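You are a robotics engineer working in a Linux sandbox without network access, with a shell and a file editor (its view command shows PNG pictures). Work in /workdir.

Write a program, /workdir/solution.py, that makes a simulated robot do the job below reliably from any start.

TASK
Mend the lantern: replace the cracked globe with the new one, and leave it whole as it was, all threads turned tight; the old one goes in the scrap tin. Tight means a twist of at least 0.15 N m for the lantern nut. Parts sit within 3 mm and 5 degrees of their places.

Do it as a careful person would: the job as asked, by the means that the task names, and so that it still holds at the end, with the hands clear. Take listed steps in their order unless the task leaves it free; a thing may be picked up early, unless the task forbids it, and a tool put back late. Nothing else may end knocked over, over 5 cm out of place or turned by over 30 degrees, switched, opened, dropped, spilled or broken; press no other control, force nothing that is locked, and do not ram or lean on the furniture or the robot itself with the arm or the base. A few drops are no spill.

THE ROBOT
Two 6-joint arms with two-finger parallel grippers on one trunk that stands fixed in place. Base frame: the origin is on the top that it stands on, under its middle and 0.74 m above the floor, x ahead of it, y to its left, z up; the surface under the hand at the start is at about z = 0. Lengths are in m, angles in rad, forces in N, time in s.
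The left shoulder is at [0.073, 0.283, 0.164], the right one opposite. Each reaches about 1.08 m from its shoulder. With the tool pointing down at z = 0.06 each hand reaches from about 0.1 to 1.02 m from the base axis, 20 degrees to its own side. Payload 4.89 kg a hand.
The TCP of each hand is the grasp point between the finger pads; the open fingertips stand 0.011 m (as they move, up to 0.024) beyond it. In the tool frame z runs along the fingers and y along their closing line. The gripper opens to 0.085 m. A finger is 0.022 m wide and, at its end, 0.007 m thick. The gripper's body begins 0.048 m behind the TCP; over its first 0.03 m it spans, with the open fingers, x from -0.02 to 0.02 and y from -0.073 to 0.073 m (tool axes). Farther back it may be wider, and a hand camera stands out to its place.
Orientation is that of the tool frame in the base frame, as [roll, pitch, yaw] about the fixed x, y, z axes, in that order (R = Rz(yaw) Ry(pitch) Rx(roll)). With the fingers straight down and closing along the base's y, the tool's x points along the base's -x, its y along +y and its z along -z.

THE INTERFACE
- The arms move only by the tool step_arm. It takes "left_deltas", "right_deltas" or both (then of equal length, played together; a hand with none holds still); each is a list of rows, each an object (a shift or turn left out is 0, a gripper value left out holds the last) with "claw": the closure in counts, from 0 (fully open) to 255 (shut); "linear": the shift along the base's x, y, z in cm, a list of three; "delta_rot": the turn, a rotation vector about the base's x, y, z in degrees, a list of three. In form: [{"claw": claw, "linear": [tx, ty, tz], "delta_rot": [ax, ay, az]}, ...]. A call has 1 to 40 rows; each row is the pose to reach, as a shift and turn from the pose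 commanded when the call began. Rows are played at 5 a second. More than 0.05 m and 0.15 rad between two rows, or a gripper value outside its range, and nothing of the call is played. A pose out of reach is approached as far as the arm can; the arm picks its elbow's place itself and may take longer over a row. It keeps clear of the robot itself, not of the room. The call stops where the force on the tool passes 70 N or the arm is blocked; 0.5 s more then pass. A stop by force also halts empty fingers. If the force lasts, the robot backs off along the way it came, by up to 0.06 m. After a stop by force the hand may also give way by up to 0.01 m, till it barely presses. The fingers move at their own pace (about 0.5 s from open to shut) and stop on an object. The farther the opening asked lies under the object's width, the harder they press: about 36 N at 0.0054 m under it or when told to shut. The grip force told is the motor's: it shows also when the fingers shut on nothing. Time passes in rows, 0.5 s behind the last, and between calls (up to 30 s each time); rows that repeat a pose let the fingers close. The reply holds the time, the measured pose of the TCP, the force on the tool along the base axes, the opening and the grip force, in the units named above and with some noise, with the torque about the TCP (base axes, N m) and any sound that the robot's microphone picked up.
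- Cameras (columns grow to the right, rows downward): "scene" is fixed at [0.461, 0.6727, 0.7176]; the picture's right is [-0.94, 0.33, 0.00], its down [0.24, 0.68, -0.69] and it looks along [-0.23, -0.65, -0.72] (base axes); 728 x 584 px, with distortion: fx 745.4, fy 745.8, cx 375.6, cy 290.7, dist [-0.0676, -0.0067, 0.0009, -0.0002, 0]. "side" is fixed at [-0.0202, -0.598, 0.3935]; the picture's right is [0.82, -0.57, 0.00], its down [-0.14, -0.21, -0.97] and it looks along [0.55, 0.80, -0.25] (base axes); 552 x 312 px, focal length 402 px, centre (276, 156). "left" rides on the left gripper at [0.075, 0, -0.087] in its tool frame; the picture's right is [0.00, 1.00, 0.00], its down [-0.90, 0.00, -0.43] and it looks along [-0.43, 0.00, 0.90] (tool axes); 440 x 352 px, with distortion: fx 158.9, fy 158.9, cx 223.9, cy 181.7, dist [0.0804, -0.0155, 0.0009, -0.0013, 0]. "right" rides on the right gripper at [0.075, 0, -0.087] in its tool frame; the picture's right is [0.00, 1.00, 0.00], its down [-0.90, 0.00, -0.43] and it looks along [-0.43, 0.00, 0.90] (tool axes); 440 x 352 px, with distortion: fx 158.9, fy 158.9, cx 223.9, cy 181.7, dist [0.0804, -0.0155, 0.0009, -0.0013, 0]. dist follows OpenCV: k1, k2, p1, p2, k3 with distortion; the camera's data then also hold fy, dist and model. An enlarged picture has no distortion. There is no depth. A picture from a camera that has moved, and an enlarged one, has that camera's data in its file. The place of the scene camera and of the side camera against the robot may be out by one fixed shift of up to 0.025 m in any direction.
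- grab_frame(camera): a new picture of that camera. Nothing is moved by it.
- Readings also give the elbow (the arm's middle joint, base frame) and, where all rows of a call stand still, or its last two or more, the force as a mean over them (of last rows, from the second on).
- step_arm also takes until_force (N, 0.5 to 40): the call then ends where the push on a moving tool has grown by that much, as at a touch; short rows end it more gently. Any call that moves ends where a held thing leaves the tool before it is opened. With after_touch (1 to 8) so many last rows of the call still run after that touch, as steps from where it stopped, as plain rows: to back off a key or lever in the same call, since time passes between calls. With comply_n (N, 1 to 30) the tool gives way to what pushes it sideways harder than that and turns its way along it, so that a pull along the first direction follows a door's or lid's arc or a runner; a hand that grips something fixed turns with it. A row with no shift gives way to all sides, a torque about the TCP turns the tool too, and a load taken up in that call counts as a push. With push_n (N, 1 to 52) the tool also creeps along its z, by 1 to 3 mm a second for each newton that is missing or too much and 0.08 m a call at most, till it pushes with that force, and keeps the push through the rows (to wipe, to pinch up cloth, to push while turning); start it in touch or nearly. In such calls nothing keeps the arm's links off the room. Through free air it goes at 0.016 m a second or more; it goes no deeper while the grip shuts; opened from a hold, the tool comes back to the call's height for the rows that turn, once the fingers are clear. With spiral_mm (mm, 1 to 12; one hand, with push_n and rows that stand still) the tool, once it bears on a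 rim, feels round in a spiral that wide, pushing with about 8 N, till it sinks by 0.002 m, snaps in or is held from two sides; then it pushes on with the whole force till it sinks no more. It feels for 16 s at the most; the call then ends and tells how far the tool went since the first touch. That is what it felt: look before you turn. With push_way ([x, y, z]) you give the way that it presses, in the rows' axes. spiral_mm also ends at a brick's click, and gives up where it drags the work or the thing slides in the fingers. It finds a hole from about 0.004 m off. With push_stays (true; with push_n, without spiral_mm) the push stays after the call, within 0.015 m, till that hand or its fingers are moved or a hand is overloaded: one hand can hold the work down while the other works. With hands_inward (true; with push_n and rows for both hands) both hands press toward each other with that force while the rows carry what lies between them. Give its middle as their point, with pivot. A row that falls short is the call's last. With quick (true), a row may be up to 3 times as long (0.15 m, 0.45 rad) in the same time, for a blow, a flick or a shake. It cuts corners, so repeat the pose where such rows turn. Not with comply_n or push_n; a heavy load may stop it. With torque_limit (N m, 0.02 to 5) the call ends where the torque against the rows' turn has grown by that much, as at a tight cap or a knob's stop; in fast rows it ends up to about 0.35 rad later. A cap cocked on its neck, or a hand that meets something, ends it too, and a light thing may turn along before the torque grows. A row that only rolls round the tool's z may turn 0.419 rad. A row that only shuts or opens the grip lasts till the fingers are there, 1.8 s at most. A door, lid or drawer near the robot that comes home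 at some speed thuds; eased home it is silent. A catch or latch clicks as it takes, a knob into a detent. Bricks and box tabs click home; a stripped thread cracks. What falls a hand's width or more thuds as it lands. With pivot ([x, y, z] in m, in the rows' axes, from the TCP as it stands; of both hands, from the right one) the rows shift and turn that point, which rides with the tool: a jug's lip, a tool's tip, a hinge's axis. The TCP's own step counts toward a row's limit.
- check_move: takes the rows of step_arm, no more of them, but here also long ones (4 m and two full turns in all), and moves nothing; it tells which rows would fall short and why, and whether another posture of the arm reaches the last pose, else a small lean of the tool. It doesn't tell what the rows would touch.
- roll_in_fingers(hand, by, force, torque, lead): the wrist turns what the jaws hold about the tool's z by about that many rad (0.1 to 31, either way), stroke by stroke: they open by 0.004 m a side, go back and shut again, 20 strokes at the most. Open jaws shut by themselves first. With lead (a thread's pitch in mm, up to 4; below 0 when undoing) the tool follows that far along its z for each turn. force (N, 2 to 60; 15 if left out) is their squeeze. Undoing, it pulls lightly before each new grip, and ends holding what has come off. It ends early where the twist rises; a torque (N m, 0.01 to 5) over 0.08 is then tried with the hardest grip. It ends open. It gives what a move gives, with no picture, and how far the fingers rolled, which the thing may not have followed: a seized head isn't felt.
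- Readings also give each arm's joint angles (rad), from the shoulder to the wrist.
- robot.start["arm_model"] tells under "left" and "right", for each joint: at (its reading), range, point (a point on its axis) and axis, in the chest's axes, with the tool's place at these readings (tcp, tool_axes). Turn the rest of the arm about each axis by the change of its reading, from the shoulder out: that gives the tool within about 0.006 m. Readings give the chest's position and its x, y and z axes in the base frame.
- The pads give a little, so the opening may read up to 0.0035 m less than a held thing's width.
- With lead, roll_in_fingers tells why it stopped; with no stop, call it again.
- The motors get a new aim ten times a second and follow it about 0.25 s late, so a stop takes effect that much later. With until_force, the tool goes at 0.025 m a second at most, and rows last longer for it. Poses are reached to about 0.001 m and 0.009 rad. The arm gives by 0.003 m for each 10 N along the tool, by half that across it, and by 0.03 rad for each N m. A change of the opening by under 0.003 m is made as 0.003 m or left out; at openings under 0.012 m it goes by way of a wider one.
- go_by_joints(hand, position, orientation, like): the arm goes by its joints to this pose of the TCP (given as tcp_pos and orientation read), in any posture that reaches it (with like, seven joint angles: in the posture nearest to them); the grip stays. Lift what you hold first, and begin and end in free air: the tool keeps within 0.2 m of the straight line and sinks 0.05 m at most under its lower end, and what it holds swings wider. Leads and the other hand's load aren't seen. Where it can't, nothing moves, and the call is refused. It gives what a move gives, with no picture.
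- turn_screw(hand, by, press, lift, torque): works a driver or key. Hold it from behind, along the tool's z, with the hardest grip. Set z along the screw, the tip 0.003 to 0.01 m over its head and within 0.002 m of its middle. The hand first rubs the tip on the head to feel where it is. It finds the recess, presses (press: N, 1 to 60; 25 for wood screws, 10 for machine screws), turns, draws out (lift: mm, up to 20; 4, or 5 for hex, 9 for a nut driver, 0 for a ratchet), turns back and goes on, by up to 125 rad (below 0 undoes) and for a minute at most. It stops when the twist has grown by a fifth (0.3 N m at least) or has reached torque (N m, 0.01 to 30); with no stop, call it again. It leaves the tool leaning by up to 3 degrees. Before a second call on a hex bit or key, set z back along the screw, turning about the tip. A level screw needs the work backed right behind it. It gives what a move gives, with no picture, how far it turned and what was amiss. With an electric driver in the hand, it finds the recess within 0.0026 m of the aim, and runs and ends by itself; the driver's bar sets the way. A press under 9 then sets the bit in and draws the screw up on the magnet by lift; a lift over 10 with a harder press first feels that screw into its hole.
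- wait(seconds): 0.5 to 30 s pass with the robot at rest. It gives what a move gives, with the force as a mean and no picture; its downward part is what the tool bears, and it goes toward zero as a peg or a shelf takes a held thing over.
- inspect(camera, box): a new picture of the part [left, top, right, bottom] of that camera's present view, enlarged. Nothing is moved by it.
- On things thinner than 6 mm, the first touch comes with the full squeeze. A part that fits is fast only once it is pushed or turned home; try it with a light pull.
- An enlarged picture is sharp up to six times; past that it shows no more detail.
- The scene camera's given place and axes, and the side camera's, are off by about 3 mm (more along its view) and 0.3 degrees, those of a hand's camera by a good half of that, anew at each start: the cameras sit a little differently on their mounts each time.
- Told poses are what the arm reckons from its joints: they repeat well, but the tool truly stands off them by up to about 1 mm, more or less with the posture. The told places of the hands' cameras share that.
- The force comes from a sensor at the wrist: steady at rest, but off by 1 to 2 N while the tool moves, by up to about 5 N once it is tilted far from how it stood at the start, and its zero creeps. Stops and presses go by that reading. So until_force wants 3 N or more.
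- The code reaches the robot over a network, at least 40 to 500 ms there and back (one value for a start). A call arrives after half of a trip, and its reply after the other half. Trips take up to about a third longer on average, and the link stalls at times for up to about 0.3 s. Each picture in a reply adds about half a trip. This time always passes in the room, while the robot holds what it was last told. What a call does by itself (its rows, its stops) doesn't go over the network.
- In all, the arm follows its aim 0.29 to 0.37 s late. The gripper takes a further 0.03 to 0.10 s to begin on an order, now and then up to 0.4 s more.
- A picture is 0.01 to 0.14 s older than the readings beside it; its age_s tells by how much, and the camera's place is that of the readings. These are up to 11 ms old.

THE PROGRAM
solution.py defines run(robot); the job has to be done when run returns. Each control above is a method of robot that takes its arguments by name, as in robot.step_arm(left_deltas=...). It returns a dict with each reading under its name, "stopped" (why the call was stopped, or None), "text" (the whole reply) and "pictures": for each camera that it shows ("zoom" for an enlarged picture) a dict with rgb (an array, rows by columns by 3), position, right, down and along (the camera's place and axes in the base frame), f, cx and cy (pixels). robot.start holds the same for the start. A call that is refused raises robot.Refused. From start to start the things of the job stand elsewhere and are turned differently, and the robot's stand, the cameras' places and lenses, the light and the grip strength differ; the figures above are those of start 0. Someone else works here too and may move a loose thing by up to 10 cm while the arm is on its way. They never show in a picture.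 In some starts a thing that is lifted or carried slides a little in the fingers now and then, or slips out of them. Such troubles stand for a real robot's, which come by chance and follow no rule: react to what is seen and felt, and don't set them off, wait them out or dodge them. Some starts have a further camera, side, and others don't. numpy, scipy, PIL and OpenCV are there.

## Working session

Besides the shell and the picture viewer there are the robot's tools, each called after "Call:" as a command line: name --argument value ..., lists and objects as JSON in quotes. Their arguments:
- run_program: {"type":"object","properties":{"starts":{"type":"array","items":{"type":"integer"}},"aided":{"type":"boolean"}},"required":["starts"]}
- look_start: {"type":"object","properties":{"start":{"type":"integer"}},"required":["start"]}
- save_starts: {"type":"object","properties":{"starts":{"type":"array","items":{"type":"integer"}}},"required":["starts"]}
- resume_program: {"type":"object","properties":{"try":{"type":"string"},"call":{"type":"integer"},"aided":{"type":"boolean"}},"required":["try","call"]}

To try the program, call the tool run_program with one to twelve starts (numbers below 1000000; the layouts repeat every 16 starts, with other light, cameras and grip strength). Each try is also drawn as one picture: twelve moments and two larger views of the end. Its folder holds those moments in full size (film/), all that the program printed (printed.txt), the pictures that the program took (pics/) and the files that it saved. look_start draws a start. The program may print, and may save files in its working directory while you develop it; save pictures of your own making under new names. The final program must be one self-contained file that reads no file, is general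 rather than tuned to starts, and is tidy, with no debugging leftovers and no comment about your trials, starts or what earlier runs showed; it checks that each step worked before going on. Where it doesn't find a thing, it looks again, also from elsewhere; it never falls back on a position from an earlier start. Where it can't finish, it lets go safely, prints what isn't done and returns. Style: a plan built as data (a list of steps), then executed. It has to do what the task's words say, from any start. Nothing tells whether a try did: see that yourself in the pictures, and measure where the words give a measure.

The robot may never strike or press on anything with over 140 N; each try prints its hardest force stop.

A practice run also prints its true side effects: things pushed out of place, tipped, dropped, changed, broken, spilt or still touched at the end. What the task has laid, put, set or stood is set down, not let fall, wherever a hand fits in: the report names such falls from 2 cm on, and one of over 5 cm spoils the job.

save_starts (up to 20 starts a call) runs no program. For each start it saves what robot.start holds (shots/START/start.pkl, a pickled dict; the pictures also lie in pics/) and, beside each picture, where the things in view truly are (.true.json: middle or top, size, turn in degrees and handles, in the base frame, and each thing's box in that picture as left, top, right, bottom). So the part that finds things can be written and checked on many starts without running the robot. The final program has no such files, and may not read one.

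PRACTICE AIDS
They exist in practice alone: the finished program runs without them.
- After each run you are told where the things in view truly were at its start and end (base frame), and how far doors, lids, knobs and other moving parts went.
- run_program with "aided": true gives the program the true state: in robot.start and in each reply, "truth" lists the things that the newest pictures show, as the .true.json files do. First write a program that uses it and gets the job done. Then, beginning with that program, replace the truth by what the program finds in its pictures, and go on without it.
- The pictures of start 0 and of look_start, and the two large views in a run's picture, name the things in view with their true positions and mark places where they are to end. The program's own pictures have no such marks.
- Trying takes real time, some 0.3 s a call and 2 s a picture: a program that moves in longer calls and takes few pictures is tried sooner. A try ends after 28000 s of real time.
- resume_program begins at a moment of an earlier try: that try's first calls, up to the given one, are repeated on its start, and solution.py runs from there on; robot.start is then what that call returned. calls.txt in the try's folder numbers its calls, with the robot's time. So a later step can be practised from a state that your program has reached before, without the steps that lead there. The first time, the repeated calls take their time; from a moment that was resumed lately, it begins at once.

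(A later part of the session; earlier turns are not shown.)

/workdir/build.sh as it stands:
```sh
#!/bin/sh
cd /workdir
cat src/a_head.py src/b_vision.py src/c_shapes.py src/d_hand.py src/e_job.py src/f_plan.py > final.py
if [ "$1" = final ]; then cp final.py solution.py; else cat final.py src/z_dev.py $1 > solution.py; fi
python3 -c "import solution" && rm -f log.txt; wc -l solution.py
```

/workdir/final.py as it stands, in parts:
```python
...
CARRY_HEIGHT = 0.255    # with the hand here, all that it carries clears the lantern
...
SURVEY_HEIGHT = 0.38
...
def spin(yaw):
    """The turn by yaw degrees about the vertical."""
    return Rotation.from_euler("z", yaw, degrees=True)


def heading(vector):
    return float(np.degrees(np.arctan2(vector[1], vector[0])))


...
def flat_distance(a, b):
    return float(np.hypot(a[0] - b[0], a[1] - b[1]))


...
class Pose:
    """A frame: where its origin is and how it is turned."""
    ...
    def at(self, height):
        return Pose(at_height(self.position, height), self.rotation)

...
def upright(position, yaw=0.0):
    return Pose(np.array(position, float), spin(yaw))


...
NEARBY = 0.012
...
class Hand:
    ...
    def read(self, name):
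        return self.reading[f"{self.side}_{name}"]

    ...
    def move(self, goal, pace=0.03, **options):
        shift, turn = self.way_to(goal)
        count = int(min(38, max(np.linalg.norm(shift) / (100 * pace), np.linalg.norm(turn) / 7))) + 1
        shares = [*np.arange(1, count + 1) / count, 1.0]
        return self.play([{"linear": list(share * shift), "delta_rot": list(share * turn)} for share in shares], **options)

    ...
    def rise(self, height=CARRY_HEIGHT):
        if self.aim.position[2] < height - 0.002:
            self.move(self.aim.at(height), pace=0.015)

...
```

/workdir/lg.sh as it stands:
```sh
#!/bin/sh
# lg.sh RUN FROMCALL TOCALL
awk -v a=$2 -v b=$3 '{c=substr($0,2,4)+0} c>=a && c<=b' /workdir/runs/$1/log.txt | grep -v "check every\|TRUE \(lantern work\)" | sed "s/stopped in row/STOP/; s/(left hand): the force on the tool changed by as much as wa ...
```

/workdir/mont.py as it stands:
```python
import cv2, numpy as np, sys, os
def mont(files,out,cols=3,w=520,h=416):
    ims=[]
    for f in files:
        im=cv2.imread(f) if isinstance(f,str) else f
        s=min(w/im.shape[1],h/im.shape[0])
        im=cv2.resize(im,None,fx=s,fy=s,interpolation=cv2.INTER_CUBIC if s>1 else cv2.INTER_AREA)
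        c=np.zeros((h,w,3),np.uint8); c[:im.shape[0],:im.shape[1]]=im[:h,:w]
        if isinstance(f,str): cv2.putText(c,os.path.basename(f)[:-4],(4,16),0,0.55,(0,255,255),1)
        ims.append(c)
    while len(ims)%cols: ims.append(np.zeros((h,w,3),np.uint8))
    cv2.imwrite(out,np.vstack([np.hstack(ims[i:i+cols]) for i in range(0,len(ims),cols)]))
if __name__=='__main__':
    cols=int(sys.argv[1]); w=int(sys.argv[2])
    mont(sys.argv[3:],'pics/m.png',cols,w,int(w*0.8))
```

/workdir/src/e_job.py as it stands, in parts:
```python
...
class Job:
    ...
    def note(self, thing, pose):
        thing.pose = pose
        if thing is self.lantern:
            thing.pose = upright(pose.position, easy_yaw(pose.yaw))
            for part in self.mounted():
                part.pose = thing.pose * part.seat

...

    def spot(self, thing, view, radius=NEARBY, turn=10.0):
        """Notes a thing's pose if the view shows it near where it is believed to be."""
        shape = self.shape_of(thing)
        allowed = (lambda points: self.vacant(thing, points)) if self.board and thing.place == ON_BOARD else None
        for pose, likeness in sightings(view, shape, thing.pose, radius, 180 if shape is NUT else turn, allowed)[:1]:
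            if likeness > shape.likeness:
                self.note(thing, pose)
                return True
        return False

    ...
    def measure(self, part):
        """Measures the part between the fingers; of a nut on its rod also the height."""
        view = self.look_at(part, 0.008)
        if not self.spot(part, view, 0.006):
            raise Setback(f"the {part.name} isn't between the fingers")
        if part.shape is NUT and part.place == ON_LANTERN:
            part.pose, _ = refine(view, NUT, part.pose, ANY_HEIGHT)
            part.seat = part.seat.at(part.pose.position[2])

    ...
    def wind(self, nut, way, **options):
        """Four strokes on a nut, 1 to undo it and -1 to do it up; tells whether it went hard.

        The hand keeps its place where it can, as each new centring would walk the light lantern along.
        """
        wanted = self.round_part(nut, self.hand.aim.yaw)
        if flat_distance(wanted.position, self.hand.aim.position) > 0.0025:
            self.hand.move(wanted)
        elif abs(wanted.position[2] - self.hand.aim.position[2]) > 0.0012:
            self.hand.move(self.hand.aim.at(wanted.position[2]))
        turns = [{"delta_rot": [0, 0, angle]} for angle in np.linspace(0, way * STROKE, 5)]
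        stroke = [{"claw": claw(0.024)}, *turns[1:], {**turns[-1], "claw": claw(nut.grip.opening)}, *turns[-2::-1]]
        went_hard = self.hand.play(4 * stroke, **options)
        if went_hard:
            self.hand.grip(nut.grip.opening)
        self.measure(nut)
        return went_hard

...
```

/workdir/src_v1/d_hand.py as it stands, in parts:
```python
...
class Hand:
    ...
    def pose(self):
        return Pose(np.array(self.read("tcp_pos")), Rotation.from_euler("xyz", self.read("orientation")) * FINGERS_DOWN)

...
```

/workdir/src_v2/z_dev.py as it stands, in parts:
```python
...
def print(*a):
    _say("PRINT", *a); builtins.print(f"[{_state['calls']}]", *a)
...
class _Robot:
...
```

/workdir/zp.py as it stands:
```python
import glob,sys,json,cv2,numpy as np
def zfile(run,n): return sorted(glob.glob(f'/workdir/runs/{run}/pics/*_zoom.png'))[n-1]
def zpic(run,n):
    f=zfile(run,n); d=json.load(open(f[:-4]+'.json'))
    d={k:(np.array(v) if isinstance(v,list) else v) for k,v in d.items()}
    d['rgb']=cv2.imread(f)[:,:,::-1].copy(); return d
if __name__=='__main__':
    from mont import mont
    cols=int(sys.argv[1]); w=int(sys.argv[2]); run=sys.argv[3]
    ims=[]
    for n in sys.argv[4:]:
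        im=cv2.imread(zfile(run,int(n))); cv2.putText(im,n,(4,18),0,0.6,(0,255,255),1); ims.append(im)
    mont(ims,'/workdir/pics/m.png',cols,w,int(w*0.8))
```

```bash
cd /workdir && ./lg.sh 014_start34 316 340; ./lg.sh 014_start35 56 72
```

```text
[ 316 827.3] arm 11 uf [0.2844, 0.2393, 0.0429] yaw -37.8 F [0.6, 0.3, -0.4] Mz 0.01 w 0.0374 g 0.0 
[ 317 827.3] picture 107 [186, 181, 261, 241]
[ 317 827.3] spot second nut . 0.0060 -> True ([0.2837 0.241 0.028 ] y-128.7 t0.0) [0.91, 0.9, 0.89]
[ 317 827.3] measure second nut -> None ([0.2837 0.241 0.028 ] y-128.7 t0.0)
[ 318 829.3] arm 2 [0.2837, 0.2399, 0.0429] yaw -37.8 F [0.1, 0.1, -0.2] Mz -0.01 w 0.0374 g 0.0 
[ 319 830.9] arm 2 [0.2837, 0.2399, 0.0429] yaw -37.8 F [0.8, 0.4, -0.1] Mz -0.01 w 0.0276 g 20.2 
[ 319 830.9] TRUE lantern nut [0.284, 0.24, 0.02] yaw 158.0 tilt 0 [0.012, 0.028]
[ 320 830.9] picture 108 [186, 181, 261, 241]
[ 320 830.9] close_on second nut -> None ([ 0.0004 0.0005 -0.0149] y-88.9 t0.2)
[ 321 834.2] arm 9 uf [0.2836, 0.2398, 0.0573] yaw -37.8 F [0.1, 0.2, -1.5] Mz -0.02 w 0.0276 g 19.9 
[ 321 834.2] TRUE lantern nut [0.284, 0.24, 0.035] yaw 158.0 tilt 0 [0.027, 0.043]
[ 322 837.3] arm 15 [0.2834, 0.24, 0.2181] yaw -37.8 F [-0.2, 0.3, -0.6] Mz -0.03 w 0.022 g 0.1 STOP 12 (left hand): the held thing left the tool; the commanded pose is now the ['heard: thud
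[ 322 837.3] TRUE lantern nut [0.372, 0.312, 0.02] yaw 89.0 tilt 180 [0.012, 0.028]
[ 322 837.3] PRINT Trying to set the second nut on its rod: STOP 12 (left hand): the held thing left the tool.
[ 323 838.6] arm 1 [0.2834, 0.24, 0.2179] yaw -37.8 F [-0.3, 0.7, -0.8] Mz -0.03 w 0.022 g 0.0 
[ 324 840.2] arm 2 [0.2834, 0.24, 0.2179] yaw -37.8 F [-0.2, 0.5, -0.7] Mz -0.03 w 0.0339 g 0.1 
[ 325 842.1] arm 4 [0.2836, 0.2401, 0.2553] yaw -37.8 F [0.2, 0.6, -1.1] Mz -0.01 w 0.0339 g 0.1 
[ 326 844.5] arm 7 [0.2828, 0.2403, 0.3798] yaw 0.1 F [-0.1, 0.5, -1.0] Mz -0.02 w 0.0339 g 0.2 
[ 327 844.5] picture 109 [124, 59, 322, 218]
[ 327 844.5] spot second nut . -> False ([0.2832 0.2408 0.028 ] y-126.7 t0.0) [0.17, 0.13, 0.12]
[ 327 844.5] spot second nut . 0.1300 180 -> True ([0.3691 0.3104 0.028 ] y-134.9 t0.0) [0.78, 0.78, 0.78]
[ 327 844.5] search second nut -> None 
[ 327 844.5] find_again second nut -> None 
[ 328 844.5] roomy_pose second nut [0.3691 0.3104 0.0425] -> ([0.3691 0.3104 0.0425] y-45.0 t0.0) 
[ 329 848.0] arm 8 [0.3696, 0.3096, 0.2553] yaw -45.1 F [0.0, 0.8, -0.2] Mz -0.02 w 0.0339 g 0.1 
[ 330 850.9] arm 9 [0.3694, 0.3101, 0.0976] yaw -45.1 F [-0.1, -0.1, -0.7] Mz 0.0 w 0.0339 g 0.0 
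[ 331 852.5] arm 2 [0.3694, 0.3102, 0.0977] yaw -45.1 F [0.0, 0.2, -0.6] Mz -0.01 w 0.0381 g 0.1 
[ 332 852.5] picture 110 [184, 150, 262, 213]
[ 332 852.5] spot second nut . -> False ([0.3691 0.3104 0.028 ] y-134.9 t0.0) [0.35, 0.33, 0.32]
[ 333 856.5] arm 12 [0.3691, 0.3094, 0.2552] yaw -45.1 F [-0.2, 0.0, -0.4] Mz -0.02 w 0.0381 g 0.2 
[ 334 859.1] arm 8 [0.3693, 0.3095, 0.3799] yaw 0.1 F [0.2, 0.0, -0.9] Mz -0.02 w 0.0381 g 0.0 
[ 335 859.1] picture 111 [125, 59, 324, 218]
[ 335 859.1] spot second nut . -> True ([0.3701 0.3116 0.028 ] y-136.1 t0.0) [0.87, 0.86, 0.86]
[ 335 859.1] search second nut -> None 
[ 336 859.1] roomy_pose second nut [0.3701 0.3116 0.0425] -> ([0.3701 0.3116 0.0425] y-46.0 t0.0) 
[ 337 862.6] arm 8 [0.3706, 0.3104, 0.2552] yaw -46.0 F [-0.9, 0.2, 0.3] Mz -0.01 w 0.0381 g 0.2 
[ 338 865.3] arm 9 [0.3704, 0.3113, 0.0976] yaw -45.9 F [-0.2, 0.8, 0.2] Mz 0.0 w 0.0381 g 0.1 
[ 339 866.7] arm 2 [0.3703, 0.3113, 0.0976] yaw -45.9 F [-0.2, 0.7, -0.2] Mz 0.0 w 0.0381 g 0.0 
[ 340 866.7] picture 112 [184, 150, 262, 213]
[ 340 866.7] spot second nut . -> False ([0.3701 0.3116 0.028 ] y-136.1 t0.0) [0.37, 0.35, 0.34]
[ 56 148.0] arm 40 [0.3743, 0.1684, 0.1827] yaw -150.9 F [-4.2, -1.4, 0.3] Mz 0.14 w 0.0389 g 2.2 
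[ 56 148.0] TRUE lantern tank [0.385, 0.209, 0.086] yaw -103.0 tilt 0 [0.012, 0.16]
[ 56 148.0] TRUE lantern hood [0.385, 0.209, 0.17] yaw -103.0 tilt 0 [0.143, 0.196]
[ 56 148.0] TRUE lantern nut [0.396, 0.256, 0.155] yaw -103.0 tilt 0 [0.147, 0.163]
[ 56 148.0] TRUE lantern nut [0.374, 0.162, 0.162] yaw -26.0 tilt 0 [0.153, 0.17]
[ 56 148.0] TRUE cracked globe [0.385, 0.209, 0.097] yaw -103.0 tilt 0 [0.052, 0.142]
[ 57 148.0] picture 20 [188, 183, 263, 243]
[ 57 148.0] spot first nut . 0.0060 -> True ([0.3734 0.1613 0.1686] y-100.6 t0.0) [0.92, 0.89, 0.87]
[ 57 148.0] measure first nut -> None ([0.374 0.1617 0.1696] y-101.5 t0.0)
[ 58 149.2] arm 2 [0.3749, 0.1624, 0.1838] yaw -150.8 F [-0.6, 0.5, -0.3] Mz 0.0 w 0.0384 g 0.2 
[ 58 149.2] TRUE lantern nut [0.374, 0.162, 0.161] yaw -28.0 tilt 0 [0.153, 0.17]
[ 59 160.6] arm 40 [0.3742, 0.162, 0.1836] yaw -150.7 F [-0.5, 0.4, -0.3] Mz 0.03 w 0.0377 g 0.0 
[ 59 160.6] TRUE lantern nut [0.396, 0.255, 0.155] yaw -103.0 tilt 0 [0.147, 0.163]
[ 59 160.6] TRUE cracked globe [0.384, 0.209, 0.097] yaw -103.0 tilt 0 [0.052, 0.142]
[ 59 160.6] TRUE scrap tin [0.352, 0.014, 0.025] yaw -14.0 tilt 0 [0.012, 0.037]
[ 60 160.6] picture 21 [185, 182, 260, 242]
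[ 60 160.6] spot first nut . 0.0060 -> True ([0.3744 0.1611 0.1696] y-100.8 t0.0) [0.98, 0.98, 0.98]
[ 60 160.6] measure first nut -> None ([0.3742 0.161 0.1694] y-100.8 t0.0)
[ 61 161.8] arm 2 [0.3742, 0.162, 0.1835] yaw -150.7 F [-0.5, 0.7, -0.3] Mz 0.03 w 0.0377 g 0.0 
[ 62 161.8] picture 22 [186, 182, 261, 242]
[ 62 161.8] spot first nut . 0.0060 -> True ([0.3742 0.1611 0.1694] y-101.1 t0.0) [0.98, 0.98, 0.98]
[ 62 161.8] measure first nut -> None ([0.3742 0.1611 0.1694] y-100.8 t0.0)
[ 63 163.0] arm 2 [0.3742, 0.162, 0.1835] yaw -150.7 F [-0.4, 0.5, -0.4] Mz 0.03 w 0.0377 g 0.1 
[ 64 164.2] arm 2 [0.3743, 0.1618, 0.1835] yaw -150.7 F [-0.3, 0.0, 0.0] Mz 0.03 w 0.0283 g 31.7 
[ 65 167.3] arm 9 [0.3742, 0.1615, 0.1833] yaw -95.7 F [-0.5, 0.6, 0.0] Mz 0.0 w 0.0271 g 24.7 
[ 65 167.3] TRUE lantern nut [0.374, 0.162, 0.161] yaw -30.0 tilt 0 [0.153, 0.17]
[ 66 168.3] arm 2 [0.3742, 0.1615, 0.1833] yaw -95.7 F [-0.4, 0.3, -0.1] Mz 0.0 w 0.0271 g 24.4 
[ 67 168.3] picture 23 [186, 182, 261, 242]
[ 67 168.3] close_on first nut -> None ([-0.0004 0.0002 -0.0142] y-8.9 t0.3)
[ 68 169.5] arm 9 uf [0.3741, 0.1615, 0.1834] yaw -94.6 F [-0.5, -0.2, 0.3] Mz 0.03 w 0.0271 g 24.2 STOP 2 
[ 68 169.5] TRUE lantern nut [0.374, 0.162, 0.162] yaw -29.0 tilt 0 [0.153, 0.17]
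[ 68 169.5] PRINT Trying to unscrew the first nut: the first nut is stuck.
[ 69 170.4] arm 1 [0.3741, 0.1615, 0.1833] yaw -94.6 F [0.3, 0.0, 0.1] Mz 0.03 w 0.0271 g 24.2 
[ 70 171.6] arm 2 [0.3741, 0.1615, 0.1833] yaw -94.6 F [-0.3, -0.5, 0.2] Mz 0.03 w 0.0391 g 0.1 
[ 70 171.6] TRUE lantern nut [0.374, 0.162, 0.161] yaw -29.0 tilt 0 [0.153, 0.17]
[ 71 173.5] arm 6 [0.3742, 0.1615, 0.2553] yaw -94.6 F [-0.4, 0.2, -0.5] Mz 0.01 w 0.0391 g 0.1 
[ 72 174.7] arm 3 [0.368, 0.1423, 0.2802] yaw -104.9 F [-0.3, 0.2, -0.3] Mz 0.01 w 0.0391 g 0.0 
```

```bash
cd /workdir && python3 - <<'EOF'
from zp import *
from mont import mont
ims=[cv2.imread(zfile('014_start35',n)) for n in (55,56,62)]+[cv2.imread(zfile('014_start34',n)) for n in (108,109,110,111,112,113)]
mont(ims,'pics/m.png',3,440,352)
EOF
```

```text
(no output)
```

View /workdir/pics/m.png

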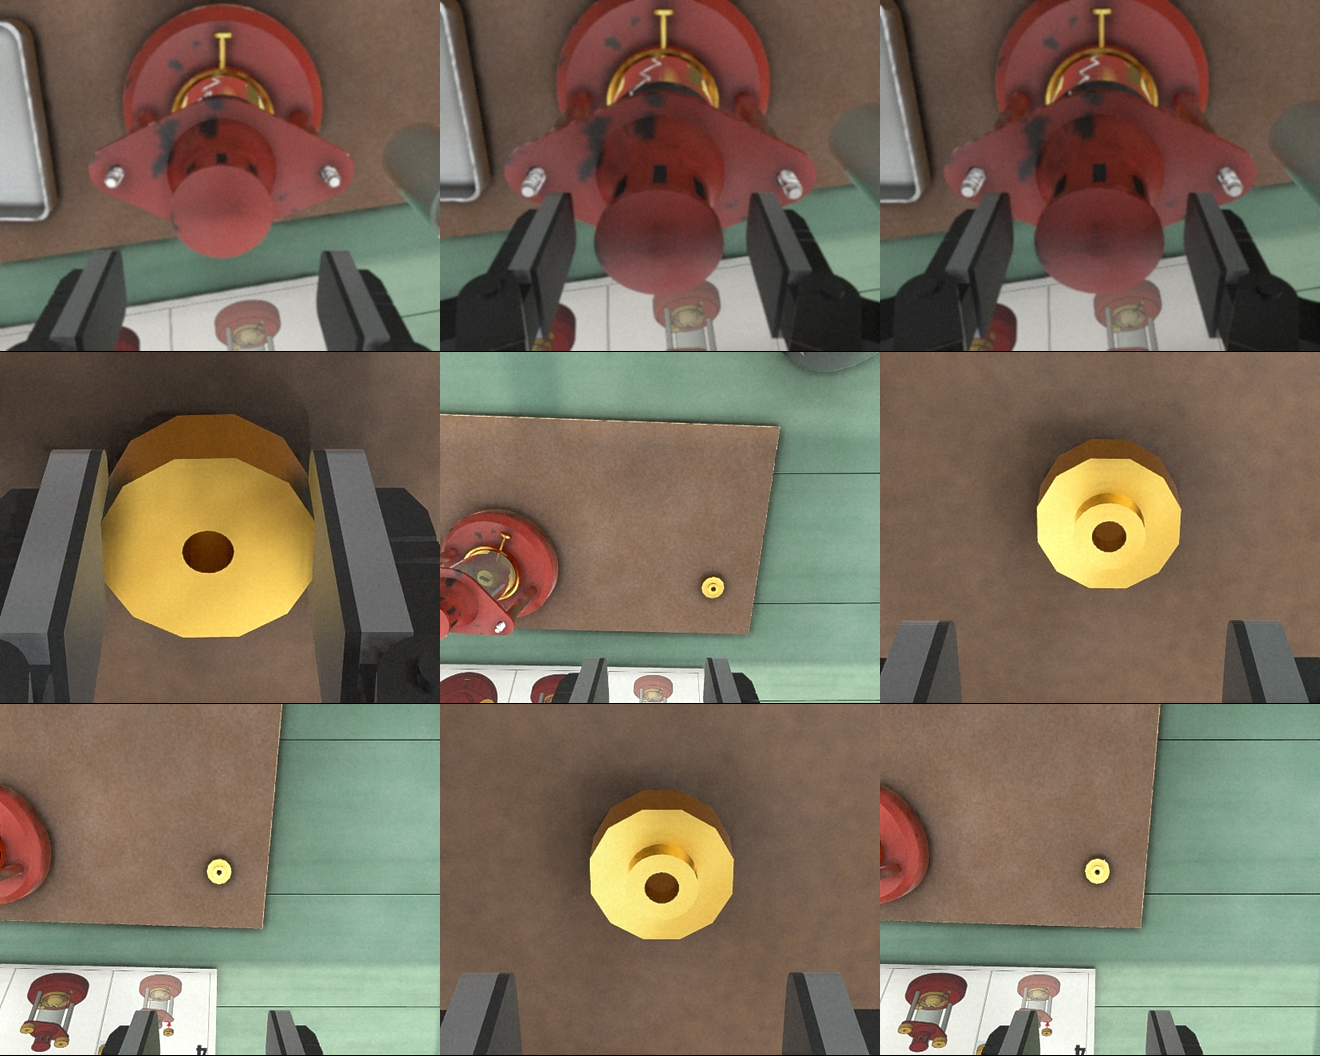

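View /workdir/runs/014_start36/film.png

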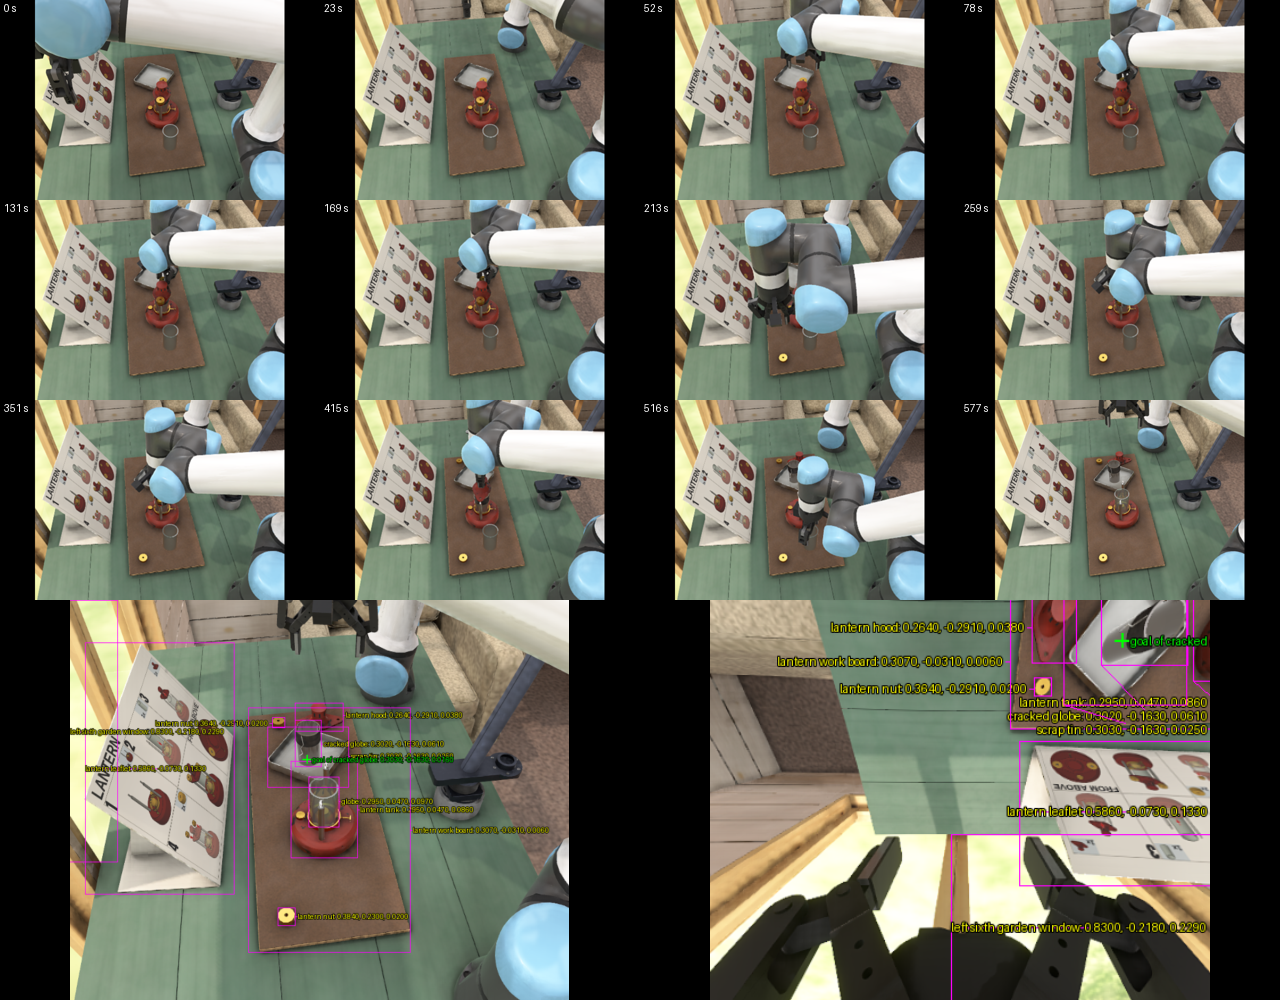

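```bash
cd /workdir && ./lg.sh 014_start35 40 56 | grep -v "picture\|spot\|TRUE \(cracked\|lantern hood\|scrap\|globe\)"; echo ...; ./lg.sh 014_start35 78 100 | grep -v "picture\|spot\|TRUE \(cracked\|lantern hood\|scrap\|globe\)"
```

```text
[ 40 62.5] arm 2 [0.3752, 0.1688, 0.1773] yaw -150.9 F [-0.6, 0.4, 0.6] Mz -0.01 w 0.0379 g 0.1 
[ 41 74.1] arm 40 [0.3746, 0.1687, 0.1777] yaw -151.0 F [0.0, 0.6, 0.0] Mz 0.02 w 0.0379 g 0.1 
[ 41 74.1] TRUE lantern nut [0.4, 0.261, 0.155] yaw -105.0 tilt 0 [0.147, 0.163]
[ 41 74.1] TRUE lantern nut [0.375, 0.169, 0.156] yaw -146.0 tilt 0 [0.148, 0.164]
[ 42 74.1] measure first nut -> None ([0.3746 0.1678 0.1642] y-101.4 t0.0)
[ 43 86.0] arm 40 [0.3754, 0.1688, 0.1773] yaw -150.8 F [-0.5, 0.4, -0.1] Mz 0.01 w 0.0384 g 0.1 
[ 43 86.0] TRUE lantern nut [0.399, 0.261, 0.155] yaw -105.0 tilt 0 [0.147, 0.163]
[ 43 86.0] TRUE lantern nut [0.375, 0.168, 0.157] yaw 179.0 tilt 0 [0.149, 0.165]
[ 44 86.0] measure first nut -> None ([0.3746 0.1674 0.1651] y-105.6 t0.0)
[ 45 87.2] arm 2 [0.3751, 0.1687, 0.1791] yaw -150.5 F [-0.5, 0.2, -0.3] Mz 0.0 w 0.0384 g 0.1 
[ 46 98.6] arm 40 [0.3751, 0.1691, 0.1796] yaw -150.9 F [-0.3, 0.1, 0.2] Mz 0.02 w 0.0379 g 0.1 
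[ 46 98.6] TRUE lantern nut [0.375, 0.168, 0.158] yaw 148.0 tilt 0 [0.15, 0.166]
[ 47 98.6] measure first nut -> None ([0.3746 0.1673 0.166 ] y-107.1 t0.0)
[ 48 110.4] arm 40 [0.3751, 0.1684, 0.1792] yaw -151.0 F [-0.3, -0.2, -0.1] Mz 0.01 w 0.0379 g 0.1 
[ 48 110.4] TRUE lantern tank [0.387, 0.214, 0.086] yaw -105.0 tilt 0 [0.012, 0.16]
[ 48 110.4] TRUE lantern nut [0.375, 0.168, 0.159] yaw 106.0 tilt 0 [0.151, 0.167]
[ 49 110.4] measure first nut -> None ([0.3746 0.167 0.1668] y-119.2 t0.0)
[ 50 111.7] arm 2 [0.3753, 0.1687, 0.1812] yaw -150.7 F [-0.2, 0.4, -0.3] Mz 0.0 w 0.0379 g 0.0 
[ 51 123.3] arm 40 [0.3753, 0.1689, 0.1811] yaw -150.8 F [-0.6, 0.2, -0.2] Mz 0.02 w 0.0384 g 0.0 
[ 51 123.3] TRUE lantern tank [0.386, 0.214, 0.086] yaw -105.0 tilt 0 [0.012, 0.16]
[ 51 123.3] TRUE lantern nut [0.399, 0.26, 0.155] yaw -105.0 tilt 0 [0.147, 0.163]
[ 51 123.3] TRUE lantern nut [0.374, 0.168, 0.16] yaw 86.0 tilt 0 [0.152, 0.168]
[ 52 123.3] measure first nut -> None ([0.3742 0.1666 0.1678] y-108.9 t0.0)
[ 53 134.9] arm 40 [0.375, 0.1692, 0.1812] yaw -151.1 F [-0.4, 0.2, -0.2] Mz 0.02 w 0.0379 g 0.1 
[ 53 134.9] TRUE lantern tank [0.387, 0.213, 0.086] yaw -104.0 tilt 0 [0.012, 0.16]
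[ 53 134.9] TRUE lantern nut [0.398, 0.26, 0.155] yaw -104.0 tilt 0 [0.147, 0.163]
[ 53 134.9] TRUE lantern nut [0.375, 0.167, 0.161] yaw 29.0 tilt 0 [0.153, 0.169]
[ 54 134.9] measure first nut -> None ([0.3746 0.1659 0.1686] y-106.1 t0.0)
[ 55 136.2] arm 2 [0.375, 0.1691, 0.183] yaw -150.8 F [-0.3, 0.1, 0.4] Mz 0.03 w 0.0379 g 0.2 
[ 56 148.0] arm 40 [0.3743, 0.1684, 0.1827] yaw -150.9 F [-4.2, -1.4, 0.3] Mz 0.14 w 0.0389 g 2.2 
[ 56 148.0] TRUE lantern tank [0.385, 0.209, 0.086] yaw -103.0 tilt 0 [0.012, 0.16]
[ 56 148.0] TRUE lantern nut [0.396, 0.256, 0.155] yaw -103.0 tilt 0 [0.147, 0.163]
[ 56 148.0] TRUE lantern nut [0.374, 0.162, 0.162] yaw -26.0 tilt 0 [0.153, 0.17]
...
[ 78 181.5] arm 11 uf [0.374, 0.1614, 0.1841] yaw -103.8 F [0.0, 0.1, 0.8] Mz 0.02 w 0.0391 g 0.1 
[ 79 181.5] measure first nut -> None ([0.3742 0.1612 0.1691] y-103.6 t0.0)
[ 80 182.7] arm 2 [0.374, 0.1614, 0.1842] yaw -103.8 F [0.0, 0.4, 0.6] Mz 0.02 w 0.0391 g 0.1 
[ 81 185.0] arm 8 [0.3744, 0.1619, 0.1832] yaw -148.8 F [-0.7, 0.3, 0.0] Mz 0.04 w 0.0391 g 0.0 
[ 82 185.0] measure first nut -> None ([0.3743 0.1609 0.1694] y-103.7 t0.0)
[ 83 186.2] arm 2 [0.3744, 0.1619, 0.1833] yaw -148.7 F [-0.5, 0.2, 0.0] Mz 0.03 w 0.0391 g 0.0 
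[ 84 197.9] arm 40 [0.374, 0.162, 0.1835] yaw -148.9 F [-0.1, 0.2, -0.1] Mz 0.01 w 0.0384 g 0.0 
[ 84 197.9] TRUE lantern nut [0.374, 0.162, 0.161] yaw -98.0 tilt 0 [0.153, 0.17]
[ 85 197.9] measure first nut -> None ([0.3743 0.1615 0.1694] y-113.2 t0.0)
[ 86 199.1] arm 2 [0.374, 0.162, 0.1835] yaw -148.8 F [-0.2, 0.2, 0.2] Mz 0.0 w 0.0384 g 0.1 
[ 87 199.1] measure first nut -> None ([0.3743 0.1615 0.1694] y-113.0 t0.0)
[ 88 200.3] arm 2 [0.374, 0.162, 0.1835] yaw -148.8 F [-0.7, 0.3, -0.1] Mz 0.0 w 0.0384 g 0.1 
[ 89 201.6] arm 2 [0.3745, 0.1622, 0.1836] yaw -148.8 F [-0.6, -0.1, 0.0] Mz -0.01 w 0.0288 g 31.7 
[ 89 201.6] TRUE lantern nut [0.374, 0.162, 0.162] yaw -98.0 tilt 0 [0.153, 0.17]
[ 90 204.0] arm 9 [0.3742, 0.1622, 0.1836] yaw -93.7 F [-0.2, 0.0, 0.6] Mz 0.03 w 0.0288 g 31.9 
[ 90 204.0] TRUE lantern nut [0.374, 0.162, 0.162] yaw -43.0 tilt 0 [0.153, 0.17]
[ 91 205.1] arm 2 [0.3743, 0.1622, 0.1836] yaw -93.7 F [-0.2, 0.2, 0.3] Mz 0.03 w 0.0288 g 31.9 
[ 92 205.1] close_on first nut -> None ([-0.0003 0.0002 -0.0141] y-23.7 t0.2)
[ 93 207.6] arm 9 uf [0.3743, 0.1621, 0.1979] yaw -66.0 F [-0.6, 0.3, -1.3] Mz -0.01 w 0.0288 g 32.0 
[ 93 207.6] TRUE lantern nut [0.375, 0.162, 0.176] yaw -15.0 tilt 0 [0.168, 0.184]
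[ 94 209.3] arm 5 [0.3741, 0.1619, 0.2553] yaw -66.0 F [-0.4, 0.4, -1.2] Mz 0.01 w 0.0288 g 31.7 
[ 94 209.3] TRUE lantern nut [0.374, 0.162, 0.233] yaw -15.0 tilt 0 [0.225, 0.241]
[ 94 209.3] STEP put the first nut aside cpu 15
[ 95 209.3] check left hand would fall short: row 2 (row 2: the arm would meet the robot's body; short by 0.013 m and 0.0 rad; no clear posture reaches the last pose fr
[ 96 209.3] parking_pose first nut -> ([0.3113 0.3444 0.0425] y-90.0 t0.0) 
[ 97 211.7] arm 8 [0.311, 0.345, 0.2551] yaw -89.8 F [0.0, 0.0, -0.9] Mz 0.0 w 0.0288 g 32.3 
[ 97 211.7] TRUE lantern nut [0.311, 0.345, 0.233] yaw -39.0 tilt 0 [0.225, 0.241]
[ 99 211.7] check_grip -> None ([-0.0003 0.0002 -0.0141] y-24.0 t0.2)
[ 100 221.3] arm 40 uf [0.3116, 0.3452, 0.0475] yaw -90.3 F [-0.3, 0.4, -0.7] Mz 0.01 w 0.0288 g 32.0 
[ 100 221.3] TRUE lantern nut [0.312, 0.345, 0.025] yaw -40.0 tilt 0 [0.017, 0.033]
[ 100 221.3] TRUE candlestick work board [0.387, 0.45, -0.289] yaw -90.0 tilt 0 [-0.304, -0.274]
```

```bash
cd /workdir && python3 - <<'EOF'
import pickle,glob,numpy as np
f=sorted(glob.glob('shots/*/start.pkl'))[0]; s=pickle.load(open(f,'rb'))
print(f,[k for k in s])
import pprint; pprint.pprint(s['arm_model'],width=170,compact=True)
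from mont import mont
import cv2
mont([cv2.imread(f'start0/pics/000_{c}.png') for c in ('right','side')]+[cv2.imread(sorted(glob.glob('runs/014_start36/film/*'))[1])],'pics/m.png',3,520,420)
EOF
```

```text
shots/0/start.pkl ['stopped', 'text', 't', 'left_tcp_pos', 'left_orientation', 'left_wrist_force', 'left_moment', 'left_grip_width', 'left_gripper_force', 'left_joint angles', 'left_elbow', 'right_tcp_pos', 'right_orientation', 'right_wrist_force', 'right_moment', 'right_grip_width', 'right_gripper_force', 'right_joint angles', 'right_elbow', 'chest position', 'chest axes', 'pictures', 'arm_model']
{'left': {'at': [-0.09669, -0.09599, 0.00017, 1.57027, 1.47253, 1.57167, -0.09617],
          'axis': [[0.0, 0.0, -1.0], [-0.0965, 0.9953, 0.0], [0.0, 0.0, 0.0], [-0.0965, 0.9953, 0.0], [0.0965, -0.9953, 0.0], [0.9953, 0.0965, -0.0018],
                   [0.0019, -0.0007, 1.0]],
          'point': [[0.06, 0.42, 0.0], [0.0733, 0.2826, 0.0], [0.0733, 0.2826, 0.0], [0.0202, 0.4091, 0.4231], [0.4085, 0.4468, 0.4609], [0.4208, 0.3203, 0.4609],
                    [0.5201, 0.3301, 0.3607]],
          'range': [[-2.96706, 2.96706], [-1.65806, 1.95477], [0.0, 0.0], [0.03491, 2.86234], [-1.15192, 4.76475], [-2.96706, 2.96706], [-3.05433, 3.05433]],
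          'slides': [False, False, False, False, False, False, False],
          'tcp': [0.5198, 0.3302, 0.2186],
          'tool_axes': [[-1.0, -0.0004, 0.0019], [-0.0004, 1.0, 0.0007], [-0.0019, 0.0007, -1.0]]},
 'right': {'at': [0.38223, 0.22811, 0.0, 1.36136, 1.59087, 1.57062, 0.38205],
           'axis': [[0.0, 0.0, 1.0], [-0.373, 0.9278, 0.0], [0.0, 0.0, 0.0], [-0.373, 0.9278, 0.0], [0.373, -0.9278, 0.0], [-0.9278, -0.373, -0.0014],
                    [0.0013, 0.0007, -1.0]],
           'point': [[0.06, -0.42, 0.0], [0.0085, -0.292, 0.0], [0.0085, -0.292, 0.0], [0.1466, -0.3776, 0.414], [0.5102, -0.2314, 0.4067], [0.4629, -0.1136, 0.4067],
                     [0.5558, -0.0762, 0.3068]],
           'range': [[-2.96706, 2.96706], [-1.65806, 1.95477], [0.0, 0.0], [0.03491, 2.86234], [-1.15192, 4.76475], [-2.96706, 2.96706], [-3.05433, 3.05433]],
           'slides': [False, False, False, False, False, False, False],
           'tcp': [0.556, -0.0762, 0.1648],
           'tool_axes': [[-1.0, -0.0001, -0.0013], [-0.0001, 1.0, 0.0007], [0.0013, 0.0007, -1.0]]}}
```

View /workdir/pics/m.png

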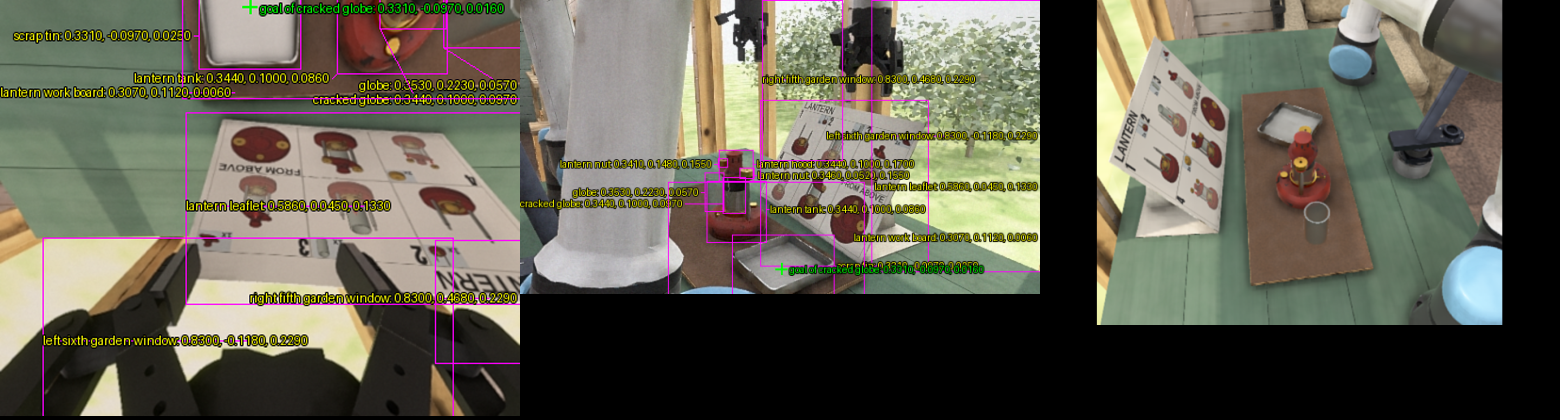

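```bash
cd /workdir && python3 - <<'EOF'
def sub(path, old, new):
    s = open(path).read()
    assert s.count(old) == 1, (path, s.count(old), old[:60])
    open(path, 'w').write(s.replace(old, new))
e='src/e_job.py'
sub(e,"if flat_distance(wanted.position, self.hand.aim.position) > 0.0025:","if flat_distance(wanted.position, self.hand.aim.position) > 0.0016:")
sub(e,'''    def spot(self, thing, view, radius=NEARBY, turn=10.0):
        """Notes a thing's pose if the view shows it near where it is believed to be."""''','''    def spot(self, thing, view, radius=NEARBY, turn=10.0, in_view=1.0):
        """Notes a thing's pose if the view shows it, or that share of it, near where it is believed to be."""''')
sub(e,"            if likeness > shape.likeness:\n                self.note(thing, pose)","            if likeness > in_view * shape.likeness:\n                self.note(thing, pose)")
sub(e,"if not self.spot(part, view, 0.006):","if not self.spot(part, view, 0.006, in_view=0.75):")
EOF
cat > x_reach.py <<'EOF'
def run(robot):
    r = _Robot(robot); job = Job(r); hand = job.hand
    for h in (job.spare_hand, hand): h.rise(SURVEY_HEIGHT)
    def can(goal):
        ways = map(hand.way_to, (goal.at(CARRY_HEIGHT), goal))
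        rows = [{"linear": list(s), "delta_rot": list(t)} for s, t in ways]
        return "hand would fall short" not in robot.check_move(left_deltas=rows)["text"]
    for park in ([0.5, -0.45, 0.38], [0.42, -0.62, 0.38], [0.3, -0.72, 0.38]):
        job.spare_hand.move(upright(park)); hand.move(upright([0.36, 0.05, 0.38], -45))
        robot.grab_frame(camera="right"); robot.grab_frame(camera="scene")
        builtins.print("park", park, job.spare_hand.pose.position)
        for y in (-0.2, -0.25, -0.3, -0.35, -0.4, -0.45):
            builtins.print(y, " ".join("".join("o" if can(upright([x, y, 0.04], yaw)) else "." for yaw in (-120, -45, 30)) for x in (0.15, 0.2, 0.25, 0.3, 0.35, 0.45)))
    builtins.print("near the left base: upright / top leaning 35 and 55 degrees away from the base")
    for y in (0.2, 0.25, 0.3, 0.35, 0.4, 0.5):
        row = []
        for x in (0.12, 0.16, 0.2, 0.24, 0.28, 0.32):
            away = heading([x - 0.06, y - 0.42])
            row.append("".join("o" if can(Pose(np.array([x, y, 0.04]), spin(away) * Rotation.from_euler("y", p, degrees=True))) else "." for p in (0, 20, 35, 55)))
        builtins.print(y, " ".join(row))
EOF
./build.sh x_reach.py
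```

```text
1246 solution.py
```

Call:
run_program --starts '[4]'

```text
start 4: the program ran to its end; ended at 111 s after 480 calls; force stops 0; side effects: none; picture: runs/015_start4/film.png
truly, at the start (base frame, m): lantern tank middle [0.295, 0.047, 0.086], turned -103.0 degrees; globe middle [0.284, 0.182, 0.057], turned -59.0 degrees; lantern hood middle [0.295, 0.047, 0.17], turned -103.0 degrees; lantern nut middle [0.306, 0.094, 0.155], turned -103.0 degrees; lantern nut middle [0.284, 0.0, 0.155], turned -103.0 degrees; cracked globe middle [0.295, 0.047, 0.097], turned -103.0 degrees; scrap tin top [0.303, -0.163, 0.016], turned -125.0 degrees; lantern leaflet middle [0.586, -0.073, 0.133], turned -93.0 degrees; right fifth garden window middle [0.83, 0.368, 0.229], turned to 0.0 degrees (shut 0.0, open 70.0); scrap tin middle [0.303, -0.163, 0.025], turned -125.0 degrees; left sixth garden window middle [0.83, -0.218, 0.229], turned to 0.0 degrees (shut 0.0, open 70.0); lantern work board middle [0.307, -0.031, 0.006], turned -90.0 degrees
truly, at the end (base frame, m): lantern tank middle [0.295, 0.047, 0.086], turned -103.0 degrees; globe middle [0.284, 0.182, 0.057], turned -59.0 degrees; lantern hood middle [0.295, 0.047, 0.17], turned -103.0 degrees; lantern nut middle [0.306, 0.094, 0.155], turned -103.0 degrees; lantern nut middle [0.284, 0.0, 0.155], turned -103.0 degrees; cracked globe middle [0.295, 0.047, 0.097], turned -103.0 degrees; scrap tin top [0.303, -0.163, 0.016], turned -125.0 degrees; lantern work board middle [0.307, -0.031, 0.006], turned -90.0 degrees; lantern leaflet middle [0.586, -0.073, 0.133], turned -93.0 degrees; scrap tin middle [0.303, -0.163, 0.025], turned -125.0 degrees
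truly, parts that move: right fifth garden window turns from 0 (shut) to 70 (open) degrees: 0 at the start, 0 to 0 on the way, 0 at the end; left sixth garden window turns from 0 (shut) to 70 (open) degrees: 0 at the start, 0 to 0 on the way, 0 at the end
park [0.5, -0.45, 0.38] [ 0.4997 -0.4498  0.3802]
-0.2 ... ... oo. ooo ooo ooo
-0.25 ... ... o.. ooo ooo ooo
-0.3 ... ... ... ooo ooo ooo
-0.35 ... ... ..o ooo ooo ...
-0.4 ... ... o.o ooo ... ...
-0.45 ... ... ... ... ... ...
park [0.42, -0.62, 0.38] [ 0.4199 -0.6204  0.38  ]
-0.2 ... ... o.. ooo ooo ooo
-0.25 ... ... ... oo. ooo ooo
-0.3 ... ... ... o.. ooo ooo
-0.35 ... ... ... ... ooo ...
-0.4 ... ... ... ... ... ...
-0.45 ... ... ... ... ... ...
park [0.3, -0.72, 0.38] [ 0.3001 -0.7196  0.3794]
-0.2 ... ... ... ooo ooo ooo
-0.25 ... ... ... ... ooo ooo
-0.3 ... ... ... ... oo. ooo
-0.35 ... ... ... ... ... ...
-0.4 ... ... ... ... ... ...
-0.45 ... ... ... ... ... ...
near the left base: upright / top leaning 35 and 55 degrees away from the base
0.2 .ooo oooo oooo oooo oooo oooo
0.25 .ooo .ooo .ooo oooo oooo oooo
0.3 ...o .ooo .ooo .ooo oooo oooo
0.35 .... ...o .ooo .ooo .ooo oooo
0.4 .... .... ..oo .ooo .ooo oooo
0.5 .... ...o .ooo .ooo .ooo oooo
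```

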